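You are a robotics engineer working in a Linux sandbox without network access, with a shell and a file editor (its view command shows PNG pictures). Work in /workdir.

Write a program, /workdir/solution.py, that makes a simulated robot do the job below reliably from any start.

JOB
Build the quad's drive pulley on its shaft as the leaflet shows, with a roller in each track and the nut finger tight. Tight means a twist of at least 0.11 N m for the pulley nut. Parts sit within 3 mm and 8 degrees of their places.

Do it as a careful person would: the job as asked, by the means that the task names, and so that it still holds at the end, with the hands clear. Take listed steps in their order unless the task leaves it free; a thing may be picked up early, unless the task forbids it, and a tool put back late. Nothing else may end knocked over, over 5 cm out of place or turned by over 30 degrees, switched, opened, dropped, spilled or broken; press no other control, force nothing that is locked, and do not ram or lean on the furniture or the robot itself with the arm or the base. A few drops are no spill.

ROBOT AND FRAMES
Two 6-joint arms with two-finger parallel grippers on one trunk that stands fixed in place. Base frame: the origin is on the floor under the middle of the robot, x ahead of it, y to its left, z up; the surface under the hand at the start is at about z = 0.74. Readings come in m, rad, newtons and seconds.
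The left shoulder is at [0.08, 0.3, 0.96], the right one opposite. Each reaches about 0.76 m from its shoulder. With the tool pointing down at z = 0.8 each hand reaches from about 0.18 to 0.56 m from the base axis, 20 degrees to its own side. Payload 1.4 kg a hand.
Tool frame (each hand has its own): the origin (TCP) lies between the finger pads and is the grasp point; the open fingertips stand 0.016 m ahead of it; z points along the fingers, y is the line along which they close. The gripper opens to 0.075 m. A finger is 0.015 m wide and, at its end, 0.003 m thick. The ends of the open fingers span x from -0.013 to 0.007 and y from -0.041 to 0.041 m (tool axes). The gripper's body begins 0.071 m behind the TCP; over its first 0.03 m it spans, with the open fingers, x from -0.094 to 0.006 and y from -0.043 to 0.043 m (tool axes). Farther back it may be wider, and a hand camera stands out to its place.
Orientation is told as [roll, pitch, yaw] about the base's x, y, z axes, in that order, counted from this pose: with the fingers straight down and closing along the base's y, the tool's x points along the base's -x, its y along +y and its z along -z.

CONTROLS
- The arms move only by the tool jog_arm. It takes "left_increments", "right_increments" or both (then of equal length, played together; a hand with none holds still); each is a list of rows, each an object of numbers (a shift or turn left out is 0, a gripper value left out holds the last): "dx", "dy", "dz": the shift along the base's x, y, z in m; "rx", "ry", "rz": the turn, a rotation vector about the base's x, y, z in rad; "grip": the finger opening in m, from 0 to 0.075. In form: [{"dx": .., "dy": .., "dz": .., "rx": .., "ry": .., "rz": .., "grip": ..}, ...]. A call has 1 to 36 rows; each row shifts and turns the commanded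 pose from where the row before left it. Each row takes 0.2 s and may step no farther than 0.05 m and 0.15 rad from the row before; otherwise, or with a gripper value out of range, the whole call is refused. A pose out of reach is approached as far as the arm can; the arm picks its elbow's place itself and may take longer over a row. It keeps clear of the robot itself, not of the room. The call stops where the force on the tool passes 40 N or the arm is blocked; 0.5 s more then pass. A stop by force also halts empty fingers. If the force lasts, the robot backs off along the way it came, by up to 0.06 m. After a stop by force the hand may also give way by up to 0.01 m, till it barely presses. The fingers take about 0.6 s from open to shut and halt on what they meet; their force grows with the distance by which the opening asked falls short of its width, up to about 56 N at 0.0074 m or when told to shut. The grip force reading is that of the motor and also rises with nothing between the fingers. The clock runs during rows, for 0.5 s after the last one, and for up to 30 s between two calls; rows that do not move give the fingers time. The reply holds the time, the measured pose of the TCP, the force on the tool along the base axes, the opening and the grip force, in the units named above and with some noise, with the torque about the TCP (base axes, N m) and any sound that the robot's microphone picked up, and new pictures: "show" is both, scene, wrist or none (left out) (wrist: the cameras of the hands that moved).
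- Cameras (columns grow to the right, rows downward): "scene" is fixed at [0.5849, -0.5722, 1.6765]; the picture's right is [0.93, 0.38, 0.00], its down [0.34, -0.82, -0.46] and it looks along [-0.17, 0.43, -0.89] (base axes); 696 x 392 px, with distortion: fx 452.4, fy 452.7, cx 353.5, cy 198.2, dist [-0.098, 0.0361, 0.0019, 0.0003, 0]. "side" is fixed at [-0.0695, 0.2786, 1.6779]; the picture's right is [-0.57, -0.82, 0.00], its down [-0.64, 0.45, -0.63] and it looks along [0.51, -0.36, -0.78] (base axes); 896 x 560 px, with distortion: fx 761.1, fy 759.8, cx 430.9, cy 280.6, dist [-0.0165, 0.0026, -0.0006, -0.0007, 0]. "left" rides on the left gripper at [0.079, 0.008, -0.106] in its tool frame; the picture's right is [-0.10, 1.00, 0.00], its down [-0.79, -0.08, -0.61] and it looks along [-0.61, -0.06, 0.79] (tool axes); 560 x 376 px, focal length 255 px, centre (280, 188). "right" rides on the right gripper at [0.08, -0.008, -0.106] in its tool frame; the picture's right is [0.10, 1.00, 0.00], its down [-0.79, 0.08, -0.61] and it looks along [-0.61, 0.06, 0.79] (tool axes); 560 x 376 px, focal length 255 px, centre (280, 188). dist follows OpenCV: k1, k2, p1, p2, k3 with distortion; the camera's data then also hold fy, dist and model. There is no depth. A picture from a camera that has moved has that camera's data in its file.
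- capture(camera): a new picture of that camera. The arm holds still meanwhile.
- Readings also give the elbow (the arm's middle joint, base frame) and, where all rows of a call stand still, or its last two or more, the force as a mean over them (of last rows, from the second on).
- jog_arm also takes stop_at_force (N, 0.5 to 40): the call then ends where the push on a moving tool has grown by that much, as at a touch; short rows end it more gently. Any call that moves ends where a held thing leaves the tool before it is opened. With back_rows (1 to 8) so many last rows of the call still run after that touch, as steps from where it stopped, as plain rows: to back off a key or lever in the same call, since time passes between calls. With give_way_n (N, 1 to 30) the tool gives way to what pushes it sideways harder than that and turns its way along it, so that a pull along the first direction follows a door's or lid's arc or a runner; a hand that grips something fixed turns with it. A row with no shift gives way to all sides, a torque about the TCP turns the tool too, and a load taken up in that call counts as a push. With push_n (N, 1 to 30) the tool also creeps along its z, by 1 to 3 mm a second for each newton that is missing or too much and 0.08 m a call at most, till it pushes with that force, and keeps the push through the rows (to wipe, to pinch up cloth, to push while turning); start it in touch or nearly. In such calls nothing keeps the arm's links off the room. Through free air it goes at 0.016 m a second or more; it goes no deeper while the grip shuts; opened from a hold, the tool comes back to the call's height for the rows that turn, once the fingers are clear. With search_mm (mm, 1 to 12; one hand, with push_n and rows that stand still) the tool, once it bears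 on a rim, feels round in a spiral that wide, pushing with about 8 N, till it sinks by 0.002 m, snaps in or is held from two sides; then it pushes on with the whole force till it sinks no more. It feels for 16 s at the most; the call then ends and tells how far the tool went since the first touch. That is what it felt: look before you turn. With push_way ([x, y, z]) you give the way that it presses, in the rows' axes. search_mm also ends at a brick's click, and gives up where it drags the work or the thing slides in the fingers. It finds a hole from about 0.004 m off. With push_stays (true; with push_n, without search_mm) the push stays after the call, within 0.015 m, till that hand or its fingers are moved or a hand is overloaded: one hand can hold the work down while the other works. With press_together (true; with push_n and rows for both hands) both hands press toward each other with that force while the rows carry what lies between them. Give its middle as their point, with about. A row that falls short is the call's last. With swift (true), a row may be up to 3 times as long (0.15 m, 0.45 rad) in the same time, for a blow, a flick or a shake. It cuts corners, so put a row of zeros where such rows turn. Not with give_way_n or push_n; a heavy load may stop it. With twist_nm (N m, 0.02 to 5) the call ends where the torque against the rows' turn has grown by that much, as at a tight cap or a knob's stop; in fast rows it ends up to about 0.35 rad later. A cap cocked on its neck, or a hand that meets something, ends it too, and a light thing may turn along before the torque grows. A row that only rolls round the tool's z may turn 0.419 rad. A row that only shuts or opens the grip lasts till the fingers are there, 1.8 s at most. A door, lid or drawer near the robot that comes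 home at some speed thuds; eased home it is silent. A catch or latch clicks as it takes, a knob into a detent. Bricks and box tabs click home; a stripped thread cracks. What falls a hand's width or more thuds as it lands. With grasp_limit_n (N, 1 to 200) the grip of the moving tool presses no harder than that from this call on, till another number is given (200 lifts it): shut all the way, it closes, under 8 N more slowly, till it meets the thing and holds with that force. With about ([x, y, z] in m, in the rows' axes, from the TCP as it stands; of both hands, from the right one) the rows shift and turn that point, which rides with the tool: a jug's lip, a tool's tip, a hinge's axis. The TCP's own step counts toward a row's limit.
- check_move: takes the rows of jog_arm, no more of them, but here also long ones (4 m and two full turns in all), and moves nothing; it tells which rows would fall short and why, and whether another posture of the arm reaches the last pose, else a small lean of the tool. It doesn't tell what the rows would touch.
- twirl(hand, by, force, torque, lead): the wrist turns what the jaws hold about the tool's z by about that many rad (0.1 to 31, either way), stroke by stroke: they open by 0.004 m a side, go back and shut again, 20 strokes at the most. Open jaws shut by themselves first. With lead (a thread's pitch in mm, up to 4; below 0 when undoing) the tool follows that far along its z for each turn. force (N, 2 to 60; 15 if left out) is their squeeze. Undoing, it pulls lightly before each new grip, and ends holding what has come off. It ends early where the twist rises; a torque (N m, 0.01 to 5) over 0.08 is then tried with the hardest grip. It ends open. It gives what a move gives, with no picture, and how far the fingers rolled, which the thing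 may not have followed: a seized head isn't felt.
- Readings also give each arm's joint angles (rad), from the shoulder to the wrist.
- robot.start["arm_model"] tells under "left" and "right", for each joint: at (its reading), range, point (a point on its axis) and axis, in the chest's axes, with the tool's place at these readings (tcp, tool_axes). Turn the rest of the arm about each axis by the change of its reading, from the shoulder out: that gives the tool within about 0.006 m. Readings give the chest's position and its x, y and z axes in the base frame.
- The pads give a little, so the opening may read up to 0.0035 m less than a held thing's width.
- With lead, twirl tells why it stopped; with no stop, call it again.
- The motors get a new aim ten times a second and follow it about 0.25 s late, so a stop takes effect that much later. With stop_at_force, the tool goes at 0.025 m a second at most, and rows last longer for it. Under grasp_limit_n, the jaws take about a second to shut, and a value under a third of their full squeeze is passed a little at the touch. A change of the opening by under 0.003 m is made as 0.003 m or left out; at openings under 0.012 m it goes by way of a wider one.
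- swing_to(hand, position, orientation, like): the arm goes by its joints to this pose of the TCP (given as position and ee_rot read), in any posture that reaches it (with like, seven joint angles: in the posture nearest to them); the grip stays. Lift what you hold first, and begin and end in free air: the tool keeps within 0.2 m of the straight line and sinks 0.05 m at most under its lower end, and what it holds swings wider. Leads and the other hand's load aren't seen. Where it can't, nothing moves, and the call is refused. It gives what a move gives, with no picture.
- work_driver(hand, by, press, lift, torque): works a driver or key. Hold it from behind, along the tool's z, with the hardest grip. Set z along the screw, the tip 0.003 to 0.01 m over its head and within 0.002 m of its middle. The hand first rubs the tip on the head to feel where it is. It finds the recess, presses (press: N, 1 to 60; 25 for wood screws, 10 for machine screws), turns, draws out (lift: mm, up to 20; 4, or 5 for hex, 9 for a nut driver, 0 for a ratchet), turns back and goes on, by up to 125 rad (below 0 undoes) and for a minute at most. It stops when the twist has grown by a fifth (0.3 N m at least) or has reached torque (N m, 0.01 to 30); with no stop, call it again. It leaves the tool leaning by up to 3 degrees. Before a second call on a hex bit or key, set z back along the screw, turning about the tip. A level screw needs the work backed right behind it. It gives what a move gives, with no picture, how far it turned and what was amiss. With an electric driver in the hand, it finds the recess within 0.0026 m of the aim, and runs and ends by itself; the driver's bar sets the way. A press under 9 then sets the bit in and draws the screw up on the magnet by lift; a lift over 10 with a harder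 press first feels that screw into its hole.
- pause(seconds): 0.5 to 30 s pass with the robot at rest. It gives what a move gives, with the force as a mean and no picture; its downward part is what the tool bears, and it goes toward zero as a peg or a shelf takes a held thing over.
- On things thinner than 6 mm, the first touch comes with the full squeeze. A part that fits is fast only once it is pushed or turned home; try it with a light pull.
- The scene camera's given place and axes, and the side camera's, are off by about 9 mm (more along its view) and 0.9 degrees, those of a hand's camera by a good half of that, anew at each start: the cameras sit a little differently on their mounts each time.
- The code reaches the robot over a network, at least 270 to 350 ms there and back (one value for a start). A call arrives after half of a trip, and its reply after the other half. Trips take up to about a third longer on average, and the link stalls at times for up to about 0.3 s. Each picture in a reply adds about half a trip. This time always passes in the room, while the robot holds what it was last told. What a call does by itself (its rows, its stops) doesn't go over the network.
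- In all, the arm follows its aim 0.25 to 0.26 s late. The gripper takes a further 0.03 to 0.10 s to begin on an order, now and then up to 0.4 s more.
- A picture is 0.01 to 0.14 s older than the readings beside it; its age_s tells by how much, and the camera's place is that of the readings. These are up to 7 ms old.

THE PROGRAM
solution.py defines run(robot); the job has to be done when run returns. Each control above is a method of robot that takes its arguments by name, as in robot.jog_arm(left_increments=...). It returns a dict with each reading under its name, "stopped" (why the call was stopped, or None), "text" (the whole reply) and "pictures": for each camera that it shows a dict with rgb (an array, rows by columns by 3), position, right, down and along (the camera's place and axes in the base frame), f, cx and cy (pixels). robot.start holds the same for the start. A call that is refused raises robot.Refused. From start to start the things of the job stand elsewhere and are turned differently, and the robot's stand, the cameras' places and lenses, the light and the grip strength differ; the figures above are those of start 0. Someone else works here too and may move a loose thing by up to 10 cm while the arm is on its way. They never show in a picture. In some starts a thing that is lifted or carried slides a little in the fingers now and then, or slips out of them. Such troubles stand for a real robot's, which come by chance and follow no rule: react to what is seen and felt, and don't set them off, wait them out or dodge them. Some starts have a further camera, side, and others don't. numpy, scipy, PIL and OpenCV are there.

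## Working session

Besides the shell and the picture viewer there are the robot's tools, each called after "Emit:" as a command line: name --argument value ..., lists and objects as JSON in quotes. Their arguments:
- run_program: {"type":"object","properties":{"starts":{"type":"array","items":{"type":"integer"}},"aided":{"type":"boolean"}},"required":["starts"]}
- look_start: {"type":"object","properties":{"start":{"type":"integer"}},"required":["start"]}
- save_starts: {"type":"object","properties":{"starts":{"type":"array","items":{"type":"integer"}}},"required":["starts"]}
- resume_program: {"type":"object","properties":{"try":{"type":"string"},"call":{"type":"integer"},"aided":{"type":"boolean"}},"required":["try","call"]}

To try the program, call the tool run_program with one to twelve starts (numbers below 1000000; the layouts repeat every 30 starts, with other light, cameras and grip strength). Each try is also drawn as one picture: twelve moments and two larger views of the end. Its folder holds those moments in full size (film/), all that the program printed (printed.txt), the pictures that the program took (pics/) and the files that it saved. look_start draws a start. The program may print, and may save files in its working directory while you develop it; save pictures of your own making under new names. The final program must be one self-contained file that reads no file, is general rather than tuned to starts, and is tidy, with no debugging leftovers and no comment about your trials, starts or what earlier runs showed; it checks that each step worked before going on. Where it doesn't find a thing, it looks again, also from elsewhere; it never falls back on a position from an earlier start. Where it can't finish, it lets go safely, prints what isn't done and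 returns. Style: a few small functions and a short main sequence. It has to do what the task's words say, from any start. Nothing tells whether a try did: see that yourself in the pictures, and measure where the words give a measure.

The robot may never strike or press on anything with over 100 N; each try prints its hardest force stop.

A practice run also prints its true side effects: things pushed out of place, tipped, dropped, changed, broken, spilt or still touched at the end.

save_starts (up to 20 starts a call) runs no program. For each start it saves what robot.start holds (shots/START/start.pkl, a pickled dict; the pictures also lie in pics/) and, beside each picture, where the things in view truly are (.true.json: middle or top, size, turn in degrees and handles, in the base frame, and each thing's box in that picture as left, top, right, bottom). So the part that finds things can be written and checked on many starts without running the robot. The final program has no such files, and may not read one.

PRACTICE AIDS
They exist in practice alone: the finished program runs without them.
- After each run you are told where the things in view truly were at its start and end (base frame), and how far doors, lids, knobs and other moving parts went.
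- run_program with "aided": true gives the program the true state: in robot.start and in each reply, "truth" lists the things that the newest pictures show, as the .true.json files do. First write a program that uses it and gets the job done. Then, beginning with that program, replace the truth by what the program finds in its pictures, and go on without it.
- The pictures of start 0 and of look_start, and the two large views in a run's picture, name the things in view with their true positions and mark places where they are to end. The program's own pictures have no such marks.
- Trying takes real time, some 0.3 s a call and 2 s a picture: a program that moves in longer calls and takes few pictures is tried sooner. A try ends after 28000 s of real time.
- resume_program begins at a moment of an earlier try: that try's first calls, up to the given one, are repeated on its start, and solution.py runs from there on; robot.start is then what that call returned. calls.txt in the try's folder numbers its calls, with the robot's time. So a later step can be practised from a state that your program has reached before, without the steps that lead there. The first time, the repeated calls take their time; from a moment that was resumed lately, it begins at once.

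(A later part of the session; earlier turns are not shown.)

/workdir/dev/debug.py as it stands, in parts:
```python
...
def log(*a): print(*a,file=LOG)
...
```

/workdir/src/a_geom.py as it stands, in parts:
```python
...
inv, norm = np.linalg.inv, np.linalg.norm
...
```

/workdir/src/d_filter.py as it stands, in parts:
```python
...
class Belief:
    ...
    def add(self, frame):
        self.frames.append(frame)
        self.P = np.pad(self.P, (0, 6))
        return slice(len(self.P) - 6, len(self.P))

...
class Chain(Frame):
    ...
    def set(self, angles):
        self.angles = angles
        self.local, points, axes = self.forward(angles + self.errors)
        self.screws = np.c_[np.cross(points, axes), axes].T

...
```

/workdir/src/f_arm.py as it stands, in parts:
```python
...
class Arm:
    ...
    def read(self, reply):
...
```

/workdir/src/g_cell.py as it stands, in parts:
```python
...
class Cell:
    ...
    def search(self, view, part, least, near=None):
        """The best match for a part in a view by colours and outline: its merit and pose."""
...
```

View /workdir/tmp/a.png

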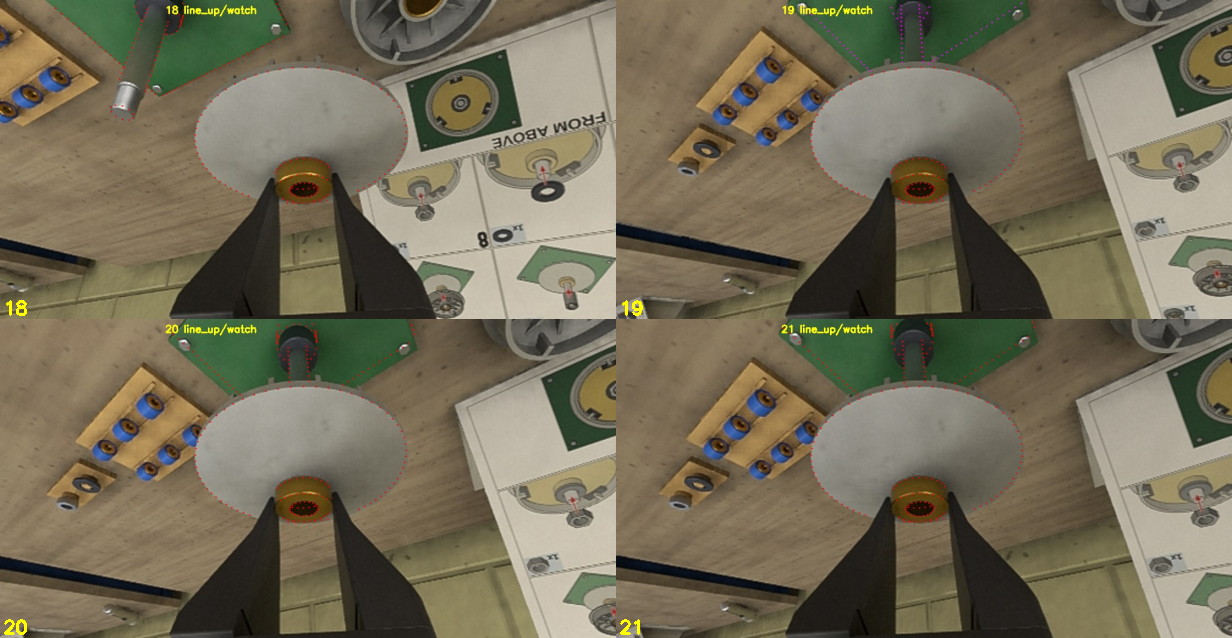

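```bash
cd /workdir; cat > tmp/st.py <<'E'
import re,glob,numpy as np,collections,sys,json
S=collections.defaultdict(list); H=collections.defaultdict(list)
for f in sorted(glob.glob('/workdir/runs/%s_*/log.txt'%sys.argv[1])):
    L=open(f).read().split('\n'); last=None; sh=None; h=None
    for l in L:
        m=re.search(r'sha (\S+?)\[(.*?)\]',l)
        if m: sh=np.array(m[2].split(),float)
        if 'line_up/watch' in l:
            m=re.search(r'(\w{3}) (\S+) \[([^]]*)\] l\S+( y\S+)? err\[(.*?)\][^|]*$',l); r=re.search(r'sha (\S+?)\[',l)
            if m and sh is not None:
                true=np.round((sh-[498,0])/50)*50+[498,0]; e=np.array(m[5].split(),float)-np.r_[sh-true,0]; last=(m[1],e,r and float(r[1]))
        elif last and re.search(r'/lower d',l): S[last[0]].append((*last[1],last[2] or 0,f[14:25])); last=None
for k,v in S.items():
    A=np.array([x[:4] for x in v]); print(k,len(A),'xy',np.round(np.percentile(np.hypot(A[:,0],A[:,1]),[50,90,99,100]),1),'z',np.round(np.percentile(A[:,2],[0,5,50,95,100]),1),'shaft rate',np.round(np.percentile(A[:,3],[5,25,50]),2))
    if k in('fin','sle','sli'):
        seen=set()
        for x in sorted(v,key=lambda x:-np.linalg.norm(x[:3])):
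            if x[4] not in seen and len(seen)<5: seen.add(x[4]); print('    ',np.round(x[:4],2),x[4])
E
python tmp/st.py '04[125-7]'
```

```text
fin 63 xy [1.  2.7 6.3 6.4] z [-0.6 -0.4  1.3  9.4 10.9] shaft rate [0.  0.2 0.5]
     [ 1.    0.5  10.9   0.24] 047_start76
     [-4.3   2.9   3.1   0.53] 046_start73
     [ 1.9 -1.8  4.9  0. ] 041_start31
     [ 0.  -0.9  4.1  0. ] 041_start45
     [ 0.7 -2.2  3.5  0. ] 042_start59
sle 46 xy [1.5 2.4 3.4 3.5] z [-1.6 -1.5 -0.4  2.   4.7] shaft rate [0.08 0.39 0.42]
     [1.5 2.8 4.7 0. ] 041_start44
     [-3.    1.8   1.9   0.37] 042_start52
     [-1.8  1.6  2.2  0.3] 045_start89
     [ 2.3   1.6  -1.4   0.39] 041_start36
     [ 2.5  -1.2  -1.4   0.43] 041_start34
sli 47 xy [0.6 1.9 4.1 4.6] z [-3.5 -0.6  0.2  1.6  3.2] shaft rate [0. 0. 0.]
     [-1.1  4.5 -3.5  0. ] 046_start74
     [-1.1  2.5  3.2  0. ] 045_start74
     [-2.1  2.8  1.3  0. ] 041_start44
     [-1.   1.7  1.7  0. ] 041_start33
     [-0.5  1.8  1.2  0. ] 045_start73
rol 363 xy [1.2 2.4 3.5 4.2] z [-2.1 -1.   0.2  2.2  3.8] shaft rate [0.   0.34 0.37]
ram 42 xy [0.8 1.6 1.8 1.8] z [-1.7 -1.3 -0.4  0.6  0.7] shaft rate [0. 0. 0.]
was 35 xy [1.3 2.4 3.2 3.3] z [-0.2  0.2  0.7  1.2  1.5] shaft rate [0. 0. 0.]
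nut 41 xy [0.7 1.3 1.9 2.1] z [-0.8 -0.6  0.1  0.5  0.7] shaft rate [0. 0. 0.]
```

```bash
cd /workdir && wc -l src/*.py && cat dev/mk && cat src/h_job.py
```

```text
   95 src/a_geom.py
   74 src/b_shape.py
  105 src/c_models.py
  157 src/d_filter.py
  162 src/e_view.py
  110 src/f_arm.py
  264 src/g_cell.py
  354 src/h_job.py
 1321 total
#!/bin/bash
cd /workdir; if [ "$1" = final ]; then cat src/*.py > solution.py; else cat src/*.py dev/debug.py $1 > solution.py; fi; python -m py_compile solution.py; wc -l solution.py


# ---------------------------------------------------------------- handling

def inspect(cell, part):
    """Looks at a loose part from above and finds it anew, since it may have been moved."""
    for turn in (0, 0, .5, -.5):
        believed = part.place
        arm = cell.use(cell.nearest_arm(believed))
        arm.travel(cell.viewpoint(arm, believed + UP * part.height / 2, arm.azimuth(believed) + turn))
        view = arm.view()
        merit, T = cell.search(view, part, LIKELY - .08, believed)
        if T is not None:
            tipped = 6 if lean(T) > .1 or part.handled and part.radius > .04 else .3
            part.lay(T, doubt((6, 6, 5 if part.rest or part.handled else .3), (tipped, tipped, 3)))
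            if merit > (LIKELY if turn else FOUND) and part in view.fit(cell.stack + [part], cell.others()):
                if turn or view.rate(part.shape, part.T, cell.others(part)) > PLAIN:
                    return
    part.known = False
    raise Trouble(f'the {part.name} is not in sight')


def take(cell, arm, part, tilt, heading):
    """Comes down on a part in three steps with a look after each, grips it and lifts it."""
    part.tried.append((arm, tilt))
    part.hang(part.T @ upright(0, 0, 0, heading + part.skew(heading) - part.yaw))
    cell.belief.loosen(part, doubt(.5, 0))
    part.shape, seen = part.lifted if part.toppled else part.close, []
    for height in (.043, .015, .003):
        arm.travel(shifted(part.grasp(heading, tilt), UP * height), grip=part.width + (.016 if part.flats else .022))
        seen.append(cell.look(arm, part))
        if not any(seen[-2:]):
            raise Trouble(f'the {part.name} has been moved')
        heading = part.yaw if part.flats else heading
    arm.settle(part.grasp(heading, tilt), .8 * MM, 4)
    arm.jog(rest=3, grip=0, grasp_limit_n=GENTLE if part in cell.rollers else FIRM)
    if abs(arm.gap - part.width + .001) > .003:
        raise Trouble(f'the fingers missed the {part.name}')
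    aside = apply(inv(arm.hand.T), apply(part.T, UP * part.grip))[1]
    part.hang(shifted(part.T, -aside * arm.hand.T[:3, 1]), arm.hand)
    arm.load, part.taken_at = part, shifted(arm.hand.T, cell.way_out(part))
    arm.settle(shifted(part.taken_at, .025 * UP), .006, speed=.06)
    watch(cell, arm, part)


def watch(cell, arm, part):
    """Sees how the part sits in the fingers, where it may slide, and where the shaft is."""
    cell.belief.loosen(part, doubt((.2, .2, 1), part.radius / .06), about=UP * part.grip)
    view = arm.view()
    if part not in view.fit(cell.stack + [part], cell.others()) and part not in cell.rollers:
        cell.belief.loosen(part, doubt((1.5, 1.5, 3), 5), about=UP * part.grip)
        if not view.fit([part], cell.others()):
            raise Trouble(f'the {part.name} has shifted in the fingers')
    if abs(lean(part.local) - 180 * DEG + abs(part.tried[-1][1])) > 20 * DEG:
        raise Trouble(f'the {part.name} has tipped in the fingers')


def bring(cell, arm, part, seat):
    """Carries the part over its seat. A wide one stops short at first, where it does not hide the shaft."""
    over = part.carried(seat, max(.028 + seat.entry, TABLE + cell.shaft.height + .02 - seat.place[2]))
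    if part.radius > .04:
        side = np.sign(arm.azimuth(part.place) - arm.azimuth(seat.place))
        over = turned(over, arm.base, UP * side * .19)
    arm.travel(over, over[2, 3])
    cell.belief.loosen(arm.hand, doubt(1, .2))
    line_up(cell, arm, part, seat, (.026, .018))


def line_up(cell, arm, part, seat, rises):
    for rise in rises:
        watch(cell, arm, part)
        arm.move(part.carried(seat, seat.entry + rise), speed=.08)


def pressed(arm, part, seat, rise, lag):
    """The hand's aim for a part that lags above this height. It lies nearer, since a pressing arm spreads."""
    return shifted(part.carried(seat, rise), -.35 * max(0, lag) * along(arm.azimuth(seat.place)))


def wriggle(arm, middle, count):
    """Shakes the hand along a cross, wider with each try."""
    size, heading = min(.003 + .002 * count, .009), arm.hand.yaw + count * 45 * DEG
    corners = [shifted(middle, size * along(heading + a * DEG)) for a in (0, 180, 90, 270)]
    arm.move(*corners[:2], middle, *corners[2:], middle, speed=.015, onward=True)


def lower(cell, arm, part, seat, rise=None, shakes=5):
    """Lets the part down until it rests, and wriggles it where it sticks. Tells whether it got to its seat."""
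    if rise is None:
        line_up(cell, arm, part, seat, (.011, .006))
        rise = seat.entry + .003
        arm.move(part.carried(seat, rise), speed=.03)
    stalls = []
    while True:
        before, guided = part.above(seat), part.height > .028 and rise < seat.entry - .007
        rise -= .005
        arm.move(pressed(arm, part, seat, rise, before - rise - .004), speed=.03, onward=True,
                 **({'grasp_limit_n': GENTLE} if guided else {}))
        height = part.above(seat)
        if before - height < .002 and height - rise > (.007 if height < seat.entry + .002 else .013):
            count = sum(stall < height + .004 for stall in stalls)
            if height < SEATED or count == shakes:
                arm.move(pressed(arm, part, seat, height - .003, .003), onward=True)
                return height < SEATED
            wriggle(arm, pressed(arm, part, seat, rise, height - rise), count)
            stalls.append(height)
            rise += .005


def tuck(cell, arm, part, seat):
    """Dips one side of a small part in first, moves that side against what it meets, and levels the part."""
    if part in cell.rollers:
        side = math.copysign(1, wrap(seat.yaw - arm.azimuth(seat.place)))
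        dip, path = (17 * side, 0, 0), [(turn * side, (-1.5, y * side, 0)) for turn, y in ((0, -2), (-4, 3), (-3, 1.5))]
    else:
        out = along(arm.azimuth(seat.place) - seat.yaw)
        dip, path = 12 * np.cross(UP, out), [(0, -3 * out), (0, 0 * out), (0, 0 * out)]
    lower(cell, arm, part, seat.varied(*path[0], dip), shakes=0)
    height = part.above(seat)
    arm.move(pressed(arm, part, seat.varied(*path[1], dip), height - .004, .004),
             pressed(arm, part, seat.varied(*path[1]), height - .006, .005), speed=.025, onward=True)
    return lower(cell, arm, part, seat.varied(*path[2]), height - .004, shakes=5 * (part is cell.washer))


def catch_thread(cell, arm, nut, seat):
    """Sets the nut on the shaft's end, turns it a little, and tells whether it then withstands a light pull."""
    lower(cell, arm, nut, seat, shakes=0)
    down = pressed(arm, nut, seat, seat.entry - .008, .007)
    for count in range(3):
        wriggle(arm, down, count)
        if nut.above(seat) < seat.entry - .0013:
            break
    arm.move(*arc(shifted(down, -.001 * UP), seat.place, seat.sweep * DEG), onward=True)
    seat, height = seat.varied(seat.sweep), nut.above(seat)
    arm.move(nut.carried(seat, height + .016), speed=.03, onward=True)
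    if nut.above(seat) > height + .004:
        return False
    arm.move(nut.carried(seat, height), onward=True)
    return True


def insert(cell, arm, part, seat):
    """Sets the part in. Where it stays high, it is lifted and tried again a little way round the shaft."""
    method = catch_thread if part is cell.nut else tuck if part.height < .02 else lower
    for nudge in NUDGES:
        seated = method(cell, arm, part, seat.varied(nudge))
        cell.jostle(4 if part in cell.rollers else 1.5)
        if seated:
            return
        cell.belief.loosen(part, doubt((1, 1, 1.5), 3), about=UP * part.grip)
        arm.move(shifted(arm.hand.T, UP * (seat.entry + .024 - part.above(seat))), speed=.05, onward=True)
    raise Trouble(f'the {part.name} sticks')


def behold(cell, arm, part, heading):
    """Looks for a part on the shaft, from other sides too if need be."""
    for turn in (0, -.5, .5):
        arm.travel(cell.viewpoint(arm, part.place + UP * part.height, heading + turn, .18))
        if cell.look(arm, part):
            return True
        cell.belief.loosen(arm.hand, doubt(3, .6))
    return False


def let_go(cell, arm, part, seat):
    """Opens, draws back and checks by eye that the part sits at its place."""
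    heading = arm.hand.yaw
    rise = seat.entry - .003 if part is cell.nut else 0
    part.put(seat.T @ upright(0, 0, rise, wrap(part.yaw - seat.yaw)), doubt((.4, .4, .9), (.2, .2, 2)), seat.parent)
    arm.jog(rest=2, grip=part.width + (.007 if part in cell.rollers else .014))
    if part is cell.nut:
        return
    if part in cell.rollers:
        cell.belief.loosen(part, doubt((2, 0, 0), 0))
    if not behold(cell, arm, part, heading) or part.above(seat) > .004:
        raise Trouble(f'the {part.name} does not sit at its place')
    if part in cell.rollers:
        cell.tracks.remove(seat)
    else:
        cell.stack.append(part)


def arc(T, centre, angle):
    return [turned(T, centre, UP * a) for a in np.linspace(0, angle, math.ceil(abs(angle) / .135) + 1)[1:]]


def turn_sheave(cell, arm, angle):
    """Pinches the sliding sheave's rim between two ribs and turns it on the shaft."""
    sheave, centre = cell.sliding, cell.shaft.place
    heading = arm.azimuth(centre) - angle / 2
    side = max((heading - 90 * DEG, heading + 90 * DEG), key=lambda a: abs(wrap(a - sheave.yaw, sheave.period)))
    for tilt in TILTS[1:]:
        pinch = sheave.grasp(heading, tilt, sheave.place + .0475 * along(side) + .004 * UP)
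        if all(cell.workable(arm, T, None, -1) for T in (pinch, turned(pinch, centre, UP * angle))):
            break
    offset = inv(sheave.T) @ pinch
    cell.use(arm).travel(shifted(pinch, .025 * UP), grip=.016)
    cell.look(arm)
    arm.move(shifted(sheave.T @ offset, .008 * UP))
    arm.settle(sheave.T @ offset)
    arm.jog(rest=3, grip=0, grasp_limit_n=FIRM)
    start = arm.hand.yaw
    arm.move(*arc(arm.hand.T, cell.shaft.place, angle))
    sheave.local = sheave.local @ upright(0, 0, 0, wrap(arm.hand.yaw - start))
    cell.belief.loosen(sheave, doubt((.2, .2, 0), (0, 0, 3)))
    arm.jog(rest=2, grip=.014)
    if not behold(cell, arm, sheave, arm.azimuth(centre)):
        raise Trouble('the sliding sheave is not in sight')


def stroke(cell, arm, tilt, start, end):
    """Takes the nut by two flats and turns it clockwise. Tells how far it went and whether it came to a stop."""
    nut = cell.nut
    heading = start + wrap(nut.yaw - start - 10 * DEG, nut.period) + 10 * DEG
    arm.move(*arc(shifted(arm.hand.T, .002 * UP), nut.place, wrap(heading - arm.hand.yaw)), speed=.2)
    cell.look(arm)
    for rise in (.001, .003, -.002):
        arm.settle(shifted(nut.grasp(heading, tilt), UP * rise), 1 * MM)
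        arm.jog(rest=3, grip=0, grasp_limit_n=FIRM)
        if abs(arm.gap - nut.width) < .004:
            break
        arm.jog(rest=2, grip=.033)
    else:
        raise Trouble('the fingers missed the nut')
    heading = arm.hand.yaw
    reply = arm.move(*arc(arm.hand.T, nut.place, wrap(end - heading)), speed=.1, twist_nm=TIGHT)
    angle = wrap(heading - arm.hand.yaw)
    arm.jog(rest=2, grip=.033)
    height = max(nut.seat, nut.local[2, 3] - LEAD * angle / (2 * math.pi))
    nut.local = upright(0, 0, height, heading - angle - cell.shaft.yaw)
    return angle, bool(reply['stopped'])


def tighten(cell):
    """Runs the nut down the thread until it lies on the washer and twice resists the twist."""
    nut, arm = cell.nut, cell.use(cell.nearest_arm(cell.shaft.place))
    azimuth = arm.azimuth(nut.place)
    for half, tilt in itertools.product((60 * DEG, 30 * DEG), TILTS[1:5]):
        if all(arm.reaches(nut.grasp(azimuth + a, tilt)) for a in (-half - 10 * DEG, 0, half + 12 * DEG)):
            break
    arm.travel(shifted(nut.grasp(azimuth, tilt), .025 * UP), grip=.033)
    cell.look(arm)
    arm.move(nut.grasp(azimuth, tilt))
    stops = 0
    for _ in range(int(10 * math.pi / half)):
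        angle, stopped = stroke(cell, arm, tilt, azimuth + half - 30 * DEG, azimuth - half)
        stops = stops + 1 if stopped and angle < 20 * DEG else int(stopped)
        if stops >= 2 and nut.local[2, 3] < nut.seat + .003:
            return
    raise Trouble('the nut is not tight')


def bring_near(cell, part):
    """Takes a part that lies awkwardly or on its side, and sets it on its foot near the arm."""
    for arm in sorted(cell.arms, key=lambda arm: norm(part.place - arm.base)):
        facing = arm.azimuth(part.place)
        grips = ([(tilt * DEG, bearing(-part.T[:3, 2])) for tilt in (-45, -53)] if part.toppled else
                 itertools.product(TILTS, part.headings(facing)))
        for tilt, heading in grips:
            if not cell.workable(arm, part.grasp(heading, tilt), part, -.005, spare=0):
                continue
            for turn, azimuth in itertools.product((20, 50, 80), np.array([0, 15, -15, 30, -30]) * DEG):
                spot = np.r_[arm.base[:2], TABLE + max(-.002, .012 - part.grip)] + .28 * along(azimuth)
                down = part.grasp(azimuth + math.copysign(turn * DEG, heading - facing), tilt, spot)
                if cell.vacant(spot, part) and cell.workable(arm, down, part, 0, .1):
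                    take(cell, cell.use(arm), part, tilt, heading)
                    part.taken_at = down
                    return free_hands(cell, part)
    raise Trouble(f'the {part.name} lies where no hand can take it')


def fetch(cell, part):
    """Finds and takes the part. Where no hand could bring it to a seat, the seat or the part is moved first."""
    if not part.known:
        cell.survey([part])
    if not part.known:
        raise Trouble(f'the {part.name} is nowhere in sight')
    inspect(cell, part)
    for _ in range(4):
        seats = cell.seats(part)
        way = cell.plan(part, seats)
        if way:
            arm, tilt, heading, seat = way
            take(cell, cell.use(arm), part, tilt, heading)
            return arm, seat
        if seats[0].parent is cell.sliding and cell.plan(part, [seats[0].varied(a) for a in range(0, 360, 20)]):
            arm = cell.nearest_arm(part.place)
            wanted = arm.azimuth(cell.shaft.place) + part.skew(arm.azimuth(part.place))
            angle = min((wrap(wanted - seat.yaw) for seat in seats), key=abs)
            turn_sheave(cell, arm, np.clip(angle, -80 * DEG, 80 * DEG))
        else:
            bring_near(cell, part)
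            inspect(cell, part)
    raise Trouble(f'the {part.name} is out of reach')


def free_hands(cell, part):
    """Sets a held part back where it was taken, and opens and raises the hands."""
    for arm in cell.arms:
        if arm.load:
            with contextlib.suppress(Slipped):
                arm.travel(shifted(part.taken_at, .02 * UP), TRAVEL + .03)
                arm.settle(part.taken_at, .003, 3, speed=.03, grasp_limit_n=GENTLE)
        if arm.hand.place[2] < TRAVEL or part.parent is arm.hand:
            arm.jog(rest=2, grip=arm.gap + .012)
            if part.parent is arm.hand:
                part.hang(part.T)
            arm.move(shifted(arm.hand.T, .03 * UP))
    part.put(upright(*part.place[:2], TABLE + part.rest), doubt(20, 0))


def fit(cell, part):
    """Fetches a part and sets it in its place, starting over where a step fails."""
    for _ in range(5):
        try:
            arm, seat = fetch(cell, part)
            bring(cell, arm, part, seat)
            with contextlib.suppress(Slipped):
                insert(cell, arm, part, seat)
            return let_go(cell, arm, part, seat)
        except Trouble as trouble:
            print(f'Starting over, since {trouble}.')
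            free_hands(cell, part)
    raise Trouble(f'the {part.name} could not be fitted')


def build(cell, left):
    cell.survey([cell.finned, cell.sleeve, cell.sliding, cell.rollers[0], cell.ramp, cell.washer, cell.nut])
    tray = cell.rollers[0].T if cell.rollers[0].known else None
    while left:
        if left[0] in cell.rollers and tray is not None:
            left[0].lay(tray, doubt(20, 0))
        fit(cell, left[0])
        del left[0]
    for _ in range(2):
        with contextlib.suppress(Trouble):
            return tighten(cell)
    tighten(cell)


def run(robot):
    cell = Cell(robot)
    left = cell.parts[1:]
    try:
        build(cell, left)
        print('The pulley is built and its nut is tight.')
    except (Trouble, robot.Refused) as trouble:
        print(f'Stopped, since {trouble}. Not done:', ', '.join([part.name for part in left] + ['tightening the nut']))
    for arm in cell.arms:
        with contextlib.suppress(Trouble, robot.Refused):
            if arm.load:
                free_hands(cell, arm.load)
            arm.jog(rest=2, grip=max(arm.gap, .033))
            arm.park()
```

```bash
cd /workdir && cat src/g_cell.py
```

```text
# ---------------------------------------------------------------- the work place

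PAD = np.array([1.7, 0, 11.8]) * MM
HAND_BALLS = np.array([(80, 0, -112, 30), (40, 0, -120, 22), (-44, 0, -140, 45), (-44, 0, -200, 50)] +
                      [(x, side * y, z, r) for side in (-1, 1) for x, y, z, r in
                       ((-15, 30, -92, 22), (-72, 30, -92, 22), (-10, 32, -40, 17), (-40, 36, -55, 19), (0, 25, 5, 9))]) * MM
SURVEY = ((.31, .18, 1.0, 25, 0), (.41, .2, .98, 0, 10), (.45, .15, .96, 25, 24), (.45, .24, .96, 0, 36))
FOUND, LIKELY, PLAIN, FIRM, GENTLE, SEATED = .62, .54, .2, 200, 14, .006
LEAD, TIGHT = 1.75 * MM, .3
NUDGES = 0, 1.2, -1.2, 0, 2.4, -2.4, 3.6, -3.6
TILTS, SPREAD = np.arange(20, 56, 5) * DEG, np.arange(-60, 61, 15) * DEG


class Part(Frame):
    """Sizes in mm: radius and height, width and height of the grip, and the foot's height at rest and when fitted.

    A part has one shape, or three: as it looks from afar, from close by and once it has left the table.
    """

    def __init__(self, belief, name, shapes, patches, size, grip=(0, 0), rest=0, seat=0, period=None, faceted=False):
        super().__init__(belief, shapes[0])
        self.afar, self.close, self.lifted = (shapes * 3)[:3]
        self.name, self.patches, self.period, self.faceted = name, patches, period and period * DEG, faceted
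        self.radius, self.height, self.width, self.grip, self.rest, self.seat = np.r_[size, grip, rest, seat] * MM
        self.known, self.taken_at, self.tried = False, None, []

    def lay(self, T, sigma):
        """Puts the part at a pose in the room, with an uncertainty along the room's axes."""
        self.put(pose(T[:3, 3]), sigma).hang(T)
        self.known = True

    def hang(self, T, parent=None):
        super().hang(T, parent)
        self.shape = self.lifted if parent else self.afar

    @property
    def yaw(self):
        T = self.T
        return math.atan2(T[1, 0] - T[0, 1], T[0, 0] + T[1, 1])

    @property
    def handled(self):
        return self.taken_at is not None

    @property
    def toppled(self):
        return lean(self.T) > 65 * DEG

    @property
    def flats(self):
        """Whether the jaws have to meet two flat faces."""
        return self.faceted and not self.toppled

    def beds(self):
        """The heights at which the part may lie, with its colours there. Once lifted, it may have fallen."""
        fallen = self.handled and self.name in FALLEN_BEDS
        return [(self.rest, self.patches)] + ([FALLEN_BEDS[self.name]] if fallen else [])

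    def postures(self, place, azimuth):
        """The ways in which the part may lie at a place: level, leaning on the nut's post, or on its side."""
        level = [upright(*place, yaw) for yaw in (np.arange(0, self.period, 3 * DEG) if self.period else [0])]
        if self.name == 'nut' and place[2] > TABLE:
            return level + [shifted(turned(T, place + .005 * UP, 27 * DEG * T[:3, :3] @ along(a * DEG)), -.004 * UP)
                            for T in level for a in range(0, 360, 60)]
        if self.name in ('nut', 'sleeve') and self.handled:
            side = pose((self.height / 2, 0, self.width / 2), rot([0, -90 * DEG, 0]) @ rot(UP * 30 * DEG))
            return level + [upright(*place, azimuth + a * DEG) @ side for a in range(-90, 90, 4)]
        return level

    def headings(self, azimuth):
        """The headings from which a hand can take this part, with no finger on the side that it leans on."""
        if not self.flats:
            return azimuth + SPREAD
        offsets = wrap(self.yaw + np.arange(0, 6.28, self.period) - azimuth)
        return [a for a in azimuth + offsets[abs(offsets) < 100 * DEG] if abs(self.T[:3, 2] @ along(a + 90 * DEG)) < .38]

    def skew(self, heading):
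        """How far the part stands turned in a hand that takes it from this heading."""
        return 0.0 if self.flats or not self.period else self.yaw - heading

    def grasp(self, heading, tilt, place=None):
        """The hand's pose that holds the part as it lies, or upright at the given place."""
        foot = self.T @ upright(0, 0, 0, -self.yaw) if place is None else pose(place)
        R = aim(heading, tilt)
        return foot @ pose(UP * self.grip - R @ PAD, R)

    def above(self, seat):
        return self.place[2] - seat.place[2]

    def carried(self, seat, rise):
        """The hand's pose that holds this part so far above its seat."""
        return shifted(seat.T, UP * rise) @ inv(self.local)


class Seat(Frame):
    """Where a part belongs, how far above that it has to come in, and how far it is turned there."""

    def __init__(self, parent, local, entry, sweep=0.0):
        self.parent, self.local, self.entry, self.sweep = parent, local, entry, sweep

    def varied(self, turn=0.0, shift=(0, 0, 0), dip=(0, 0, 0)):
        """The seat moved round the shaft, shifted and tipped, in degrees and mm."""
        change = pose(np.multiply(shift, MM), rot(np.multiply(dip, -DEG)))
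        return Seat(self.parent, upright(0, 0, 0, turn * DEG) @ self.local @ change, self.entry, self.sweep)


class Cell:
    def __init__(self, robot):
        belief = self.belief = Belief()
        self.arms = [Arm(robot, belief, side) for side in ('right', 'left')]
        self.shaft = Part(belief, 'shaft', [shaft_shape()], SHAFT_PATCHES, (8, 120.2))
        self.finned = Part(belief, 'finned sheave', [finned_shape()], FINNED_PATCHES, (55, 30), (29.2, 26.5), seat=22)
        self.sleeve = Part(belief, 'sleeve', [sleeve_shape(12, COOL, GREY)] + 2 * [sleeve_shape(11.85, ANY, ANY)],
                           SLEEVE_PATCHES, (12, 40), (24, 30), seat=52)
        self.sliding = Part(belief, 'sliding sheave', [sliding_shape()], SLIDING_PATCHES, (55, 38), (33.1, 30.5), 0, 52, 120)
        self.rollers = [Part(belief, 'roller', [roller_shape()], ROLLER_PATCHES, (11, 18), (14, 13.5), 8, 65.8, 180, True)
                        for _ in range(6)]
        self.ramp = Part(belief, 'ramp plate', [ramp_shape()], RAMP_PATCHES, (44, 25), (25.8, 22.5), 0, 77.5, 120)
        self.washer = Part(belief, 'washer', [washer_shape()], WASHER_PATCHES, (14, 4), (28, 2.5), 16, 102.6)
        self.nut = Part(belief, 'nut', 2 * [nut_shape(9.5, COOL, GREY)] + [nut_shape(9.25, SLATE, SLATE)],
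                        NUT_PATCHES, (11, 10), (19, 6.5), 16, 106.8, 60, True)
        self.parts = [self.shaft, self.finned, self.sleeve, self.sliding, *self.rollers, self.ramp, self.washer, self.nut]
        self.stack = [self.shaft]
        self.tracks = [Seat(self.sliding, upright(0, 0, 0, a * DEG) @ upright(-.028, 0, .0138), .009) for a in range(30, 360, 60)]

    def others(self, part=None):
        return [other for other in self.parts if other.known and other is not part]

    def seats(self, part):
        if part in self.rollers:
            return self.tracks
        entry = self.shaft.height - part.seat
        if part is self.ramp:
            return [Seat(self.sliding, upright(0, 0, part.seat - self.sliding.seat, a * DEG), entry) for a in (0, 120, 240)]
        sweep = -60 * (part is self.nut)
        return [Seat(self.shaft, upright(0, 0, part.seat, a * DEG), entry, sweep) for a in range(0, 360, 15)]

    def jostle(self, degrees):
        """The sliding sheave sits loose and may have shifted or turned at a touch."""
        if self.sliding in self.stack:
            self.belief.loosen(self.sliding, doubt((.3, .3, 0), (0, 0, degrees)))

    def use(self, arm):
        for other in self.arms:
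            if other is not arm:
                other.park()
        return arm

    def spots(self, view, part, near):
        """The places at which a view's colours fit a part best, away from the other parts, with their scores."""
        for rest, patches in part.beds():
            places = GRID + UP * (TABLE + rest)
            if near is not None:
                places = places[norm(places[:, :2] - near[:2], axis=1) < .14]
            scores = view.scan(patches, places)
            best = np.argsort(-scores)[:1500]
            places, scores = places[best], scores[best]
            for other in self.others(part):
                scores *= norm(places[:, :2] - other.place[:2], axis=1) > .5 * (part.radius + other.radius)
                if other in self.stack:
                    scores *= ~other.shape.hides(other.T, places + UP * part.height / 2, view.camera.place)
            for _ in range(3):
                yield scores.max(), places[scores.argmax()]
                scores *= norm(places - places[scores.argmax()], axis=1) > 1.5 * part.radius

    def search(self, view, part, least, near=None):
        """The best match for a part in a view by colours and outline: its merit and pose."""
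        found = None
        for score, place in self.spots(view, part, near):
            if score + .18 > least:
                postures = part.postures(place, self.nearest_arm(place).azimuth(place))
                T, edges = view.best_posture(part.afar, postures, self.others(part))
                if score + .6 * min(edges, .3) > least:
                    least, found = score + .6 * min(edges, .3), T
        return least, found

    def survey(self, parts):
        """Looks over the table with both hands for the parts, and calibrates the arms on the shaft's plate."""
        best = dict.fromkeys(parts, LIKELY)
        for arm, (x, y, z, heading, tilt) in itertools.product(self.arms, SURVEY):
            side = np.sign(arm.base[1])
            self.use(arm).travel(pose((x, side * y, z), aim(-side * heading * DEG, tilt * DEG)))
            view = arm.view()
            if not self.shaft.known:
                _, T = self.search(view, self.shaft, FOUND)
                if T is not None:
                    self.shaft.lay(T, doubt((20, 20, .1), (.02, .02, 2)))
            if self.shaft.known:
                view.fit(self.stack, self.others())
            for part in parts:
                best[part], T = self.search(view, part, best[part])
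                if T is not None:
                    part.lay(T, doubt(20, 0))

    def look(self, arm, part=None):
        """Fits the work so far and a further part in a new picture. Tells whether that part was seen."""
        bodies = self.stack + [part] * (part not in [None, *self.stack])
        return part in arm.view().fit(bodies, self.others())

    def clearance(self, T, part):
        """The least distance of the hand and its camera from the table, the robot's body and the other parts."""
        centres, radii = apply(T, HAND_BALLS[:, :3]), HAND_BALLS[:, 3]
        gaps = [centres[:, 2] + 2 * radii * (radii < .01) - TABLE, np.maximum(centres[:, 0] - BODY, centres[:, 2] - BODY_TOP)]
        for other in self.others(part):
            aside = norm(centres[:, :2] - other.place[:2], axis=1) - other.radius
            gaps.append(np.hypot(np.maximum(aside, 0), np.maximum(centres[:, 2] - other.place[2] - other.height, 0)))
        return (np.array(gaps) - radii).min()

    def vacant(self, spot, part):
        return all(norm((spot - other.place)[:2]) > other.radius + part.radius + .04 for other in self.others(part))

    def workable(self, arm, low, part, clearance=.004, rise=.045, spare=.012):
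        return self.clearance(low, part) > clearance and all(arm.reaches(T, spare) for T in (shifted(low, UP * rise), low))

    def viewpoint(self, arm, point, heading, distance=.23):
        """A pose from which the camera has a point in the free part of its picture."""
        sight = apply(arm.camera.local, distance * np.array([0, -.34, .94]))
        for turn, tilt, back in itertools.product((0, -.6, .6), (15, 20, 25, 30, 35, 40, 45, 5), (0, .03, .06)):
            R = aim(heading + turn, tilt * DEG)
            T = pose(point - R @ sight + back * (UP - along(heading + turn)), R)
            if self.workable(arm, T, None, .02):
                return T
        raise Trouble('there is no room to look')

    def way_out(self, part):
        """The shift that takes a loose part out from under the rim of the sheaves on the shaft."""
        apart = (part.place - self.shaft.place) * (1, 1, 0)
        lacking = part.radius + max(other.radius for other in self.stack) + .02 - norm(apart)
        return max(0, lacking) * along(bearing(apart))

    def nearest_arm(self, point):
        return min(self.arms, key=lambda arm: norm((point - arm.base)[:2]))

    def plan(self, part, seats):
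        """The easiest arm, tilt and heading with which to take the part, and the seat to which that leads."""
        if part.toppled:
            return None
        ways = []
        arms, tilts = ([self.nearest_arm(part.place)], TILTS[1:4]) if part in self.rollers else (self.arms, TILTS)
        for arm, tilt, seat in itertools.product(arms, tilts, seats):
            azimuth = arm.azimuth(part.place)
            for heading in part.headings(azimuth):
                swing = wrap(seat.yaw + seat.sweep * DEG / 2 - part.skew(heading) - arm.azimuth(seat.place))
                effort = abs(tilt - 28 * DEG) + .3 * (abs(heading - azimuth) + abs(swing)) + 2 * norm((part.place - arm.base)[:2])
                if abs(swing) < 65 * DEG:
                    ways.append((effort + .2 * part.tried.count((arm, tilt)), arm, tilt, heading, seat))

        @functools.cache
        def takes(arm, tilt, heading, spare):
            low = part.grasp(heading, tilt)
            return (self.workable(arm, low, part, spare / 3, spare=spare) and
                    self.workable(arm, shifted(low, self.way_out(part)), part, -1, spare=spare))

        @functools.cache
        def puts(arm, tilt, heading, seat, spare):
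            return all(self.workable(arm, part.grasp(heading + turn, tilt, seat.place), part, -1, seat.entry + .02, spare)
                       for turn in {0, seat.sweep * DEG})

        for spare, (_, arm, tilt, heading, seat) in itertools.product((.012, 0), sorted(ways, key=lambda way: way[0])):
            if takes(arm, tilt, heading, spare) and puts(arm, tilt, seat.yaw - part.skew(heading), seat, spare):
                return arm, tilt, heading, seat
        return None
```

```bash
cd /workdir && cat src/f_arm.py
```

```text
# ---------------------------------------------------------------- arms

class Arm:
    """One arm with its hand and camera. Poses are true ones, as far as the filter knows them."""

    def __init__(self, robot, belief, side):
        self.robot, self.side, self.chain = robot, side, Chain(belief, robot.start, side)
        self.base, self.fingers_known = self.chain.points[0], False
        self.chain.read(robot.start, side)
        self.home = self.chain.angles
        self.hand = Frame(belief).put(self.chain.T, SLOP, self.chain)
        self.read(robot.start)
        picture = robot.start['pictures'][side]
        axes = Rotation.from_matrix(np.c_[picture['right'], picture['down'], picture['along']]).as_matrix()
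        self.camera = Frame(belief).put(pose(picture['position'], axes), doubt((4.7, 3.5, 5.5), .35), self.hand)
        self.table_colour = self.load = None
        self.fingers = Frame(belief).put(self.hand.T, doubt(.2, .1), self.hand)
        self.aimed = self.chain.forward(self.chain.angles)[0]

    def read(self, reply):
        before = self.chain.T
        self.chain.read(reply, self.side)
        self.gap, self.force = reply[self.side + '_finger_gap'], np.array(reply[self.side + '_contact_force'])
        way = norm(step_between(before, self.chain.T) * [1, 1, 1, .15, .15, .15])
        keep = math.exp(-way / .25)
        self.hand.local = nudged(np.eye(4), keep * step_between(np.eye(4), self.hand.local))
        self.hand.belief.loosen(self.hand, SLOP * math.sqrt(1.02 - keep ** 2), keep)

    def jog(self, steps=(), rest=0, grip=None, **options):
        rows = [dict(zip(('dx', 'dy', 'dz', 'rx', 'ry', 'rz'), step.tolist())) for step in [*steps, *np.zeros((rest, 6))]]
        if grip is not None:
            rows[0]['grip'], self.load = float(np.clip(grip, 0, OPEN)), None
        for first in range(0, len(rows), 36):
            reply = self.robot.jog_arm(**{self.side + '_increments': rows[first:first + 36]}, **options)
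            self.read(reply)
            if self.load and self.gap < self.load.width - .005:
                lost, self.load = self.load, None
                raise Slipped(f'the {lost.name} has slipped out')
            if reply['stopped']:
                self.aimed = self.chain.forward(self.chain.angles)[0]
                break
        return reply

    def move(self, *goals, speed=.12, onward=False, **options):
        """Straight moves through the goals, from the measured pose or (onward) from the pose last aimed at."""
        angles = self.chain.angles
        path, steps = [self.aimed if onward else self.chain.forward(angles)[0]], []
        for goal in goals:
            angles = self.chain.solve(goal @ inv(self.hand.local), angles, .03)
            if angles is None:
                raise Trouble('a pose is out of reach')
            path.append(self.chain.forward(angles)[0])
            step = step_between(*path[-2:])
            pace = .2 * min(speed, .05 if any(map(self.far, path[-2:])) else 1)
            rows = math.ceil(max(norm(step[:3]) / pace, norm(step[3:]) / min(.14, 1.2 * speed), 1))
            steps += [step / rows] * rows
        self.aimed = path[-1]
        return self.jog(steps, **options)

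    def miss(self, goal):
        return step_between(self.hand.T, goal)

    def settle(self, goal, tolerance=1.5 * MM, tries=6, **options):
        """Repeats a move until the soft joints have really brought the hand there."""
        for _ in range(tries):
            if norm(self.miss(goal) * [1, 1, .5, .05, .05, .05]) < tolerance or self.force[2] > 25:
                break
            self.move(goal, **options)

    def view(self):
        picture = self.jog(rest=1, show='wrist')['pictures'][self.side]
        if not self.fingers_known:
            self.fingers.shape = fingers_shape(self.gap)
            self.fingers_known = bool(View(picture, self).fit([self.fingers]))
        return View(picture, self)

    def travel(self, goal, height=TRAVEL, **options):
        """Up, across and down again."""
        here, top = self.hand.T, max(height, goal[2, 3])
        if norm(self.miss(goal)[:2]) > .025 or norm(self.miss(goal)[3:]) > .15:
            if here[2, 3] < height - .005:
                self.move(self.eased(shifted(here, UP * (height - here[2, 3]))))
            if goal[2, 3] < top - .005:
                self.move(self.eased(shifted(goal, UP * (top - goal[2, 3]))), speed=.16)
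        return self.move(goal, speed=.16, **options)

    def eased(self, T):
        """A pose on the way, tipped outward and then drawn in until the elbow is well bent."""
        out = along(self.azimuth(T[:3, 3]))
        while self.far(T) and not self.reaches(T, .025):
            T = turned(T, T[:3, 3], np.cross(out, UP) * 2 * DEG) if lean(T) > 131 * DEG else shifted(T, -.008 * out)
        return T

    def park(self):
        goal = pose((.27, self.base[1] * 1.1, 1.0), aim(0, 15 * DEG))
        if norm(self.miss(goal)[:3]) > .06:
            self.travel(goal)

    def azimuth(self, point):
        return bearing(point - self.base)

    def far(self, T):
        """Whether a pose lies so far out that the soft arm swings there unless it goes slowly."""
        return norm((T[:3, 3] - self.base)[:2]) > .53

    def reaches(self, goal, spare=.012):
        """Whether a pose lies within reach with some room to spare."""
        return self.chain.solve(shifted(goal, spare * along(self.azimuth(goal[:3, 3]))), self.home) is not None
```

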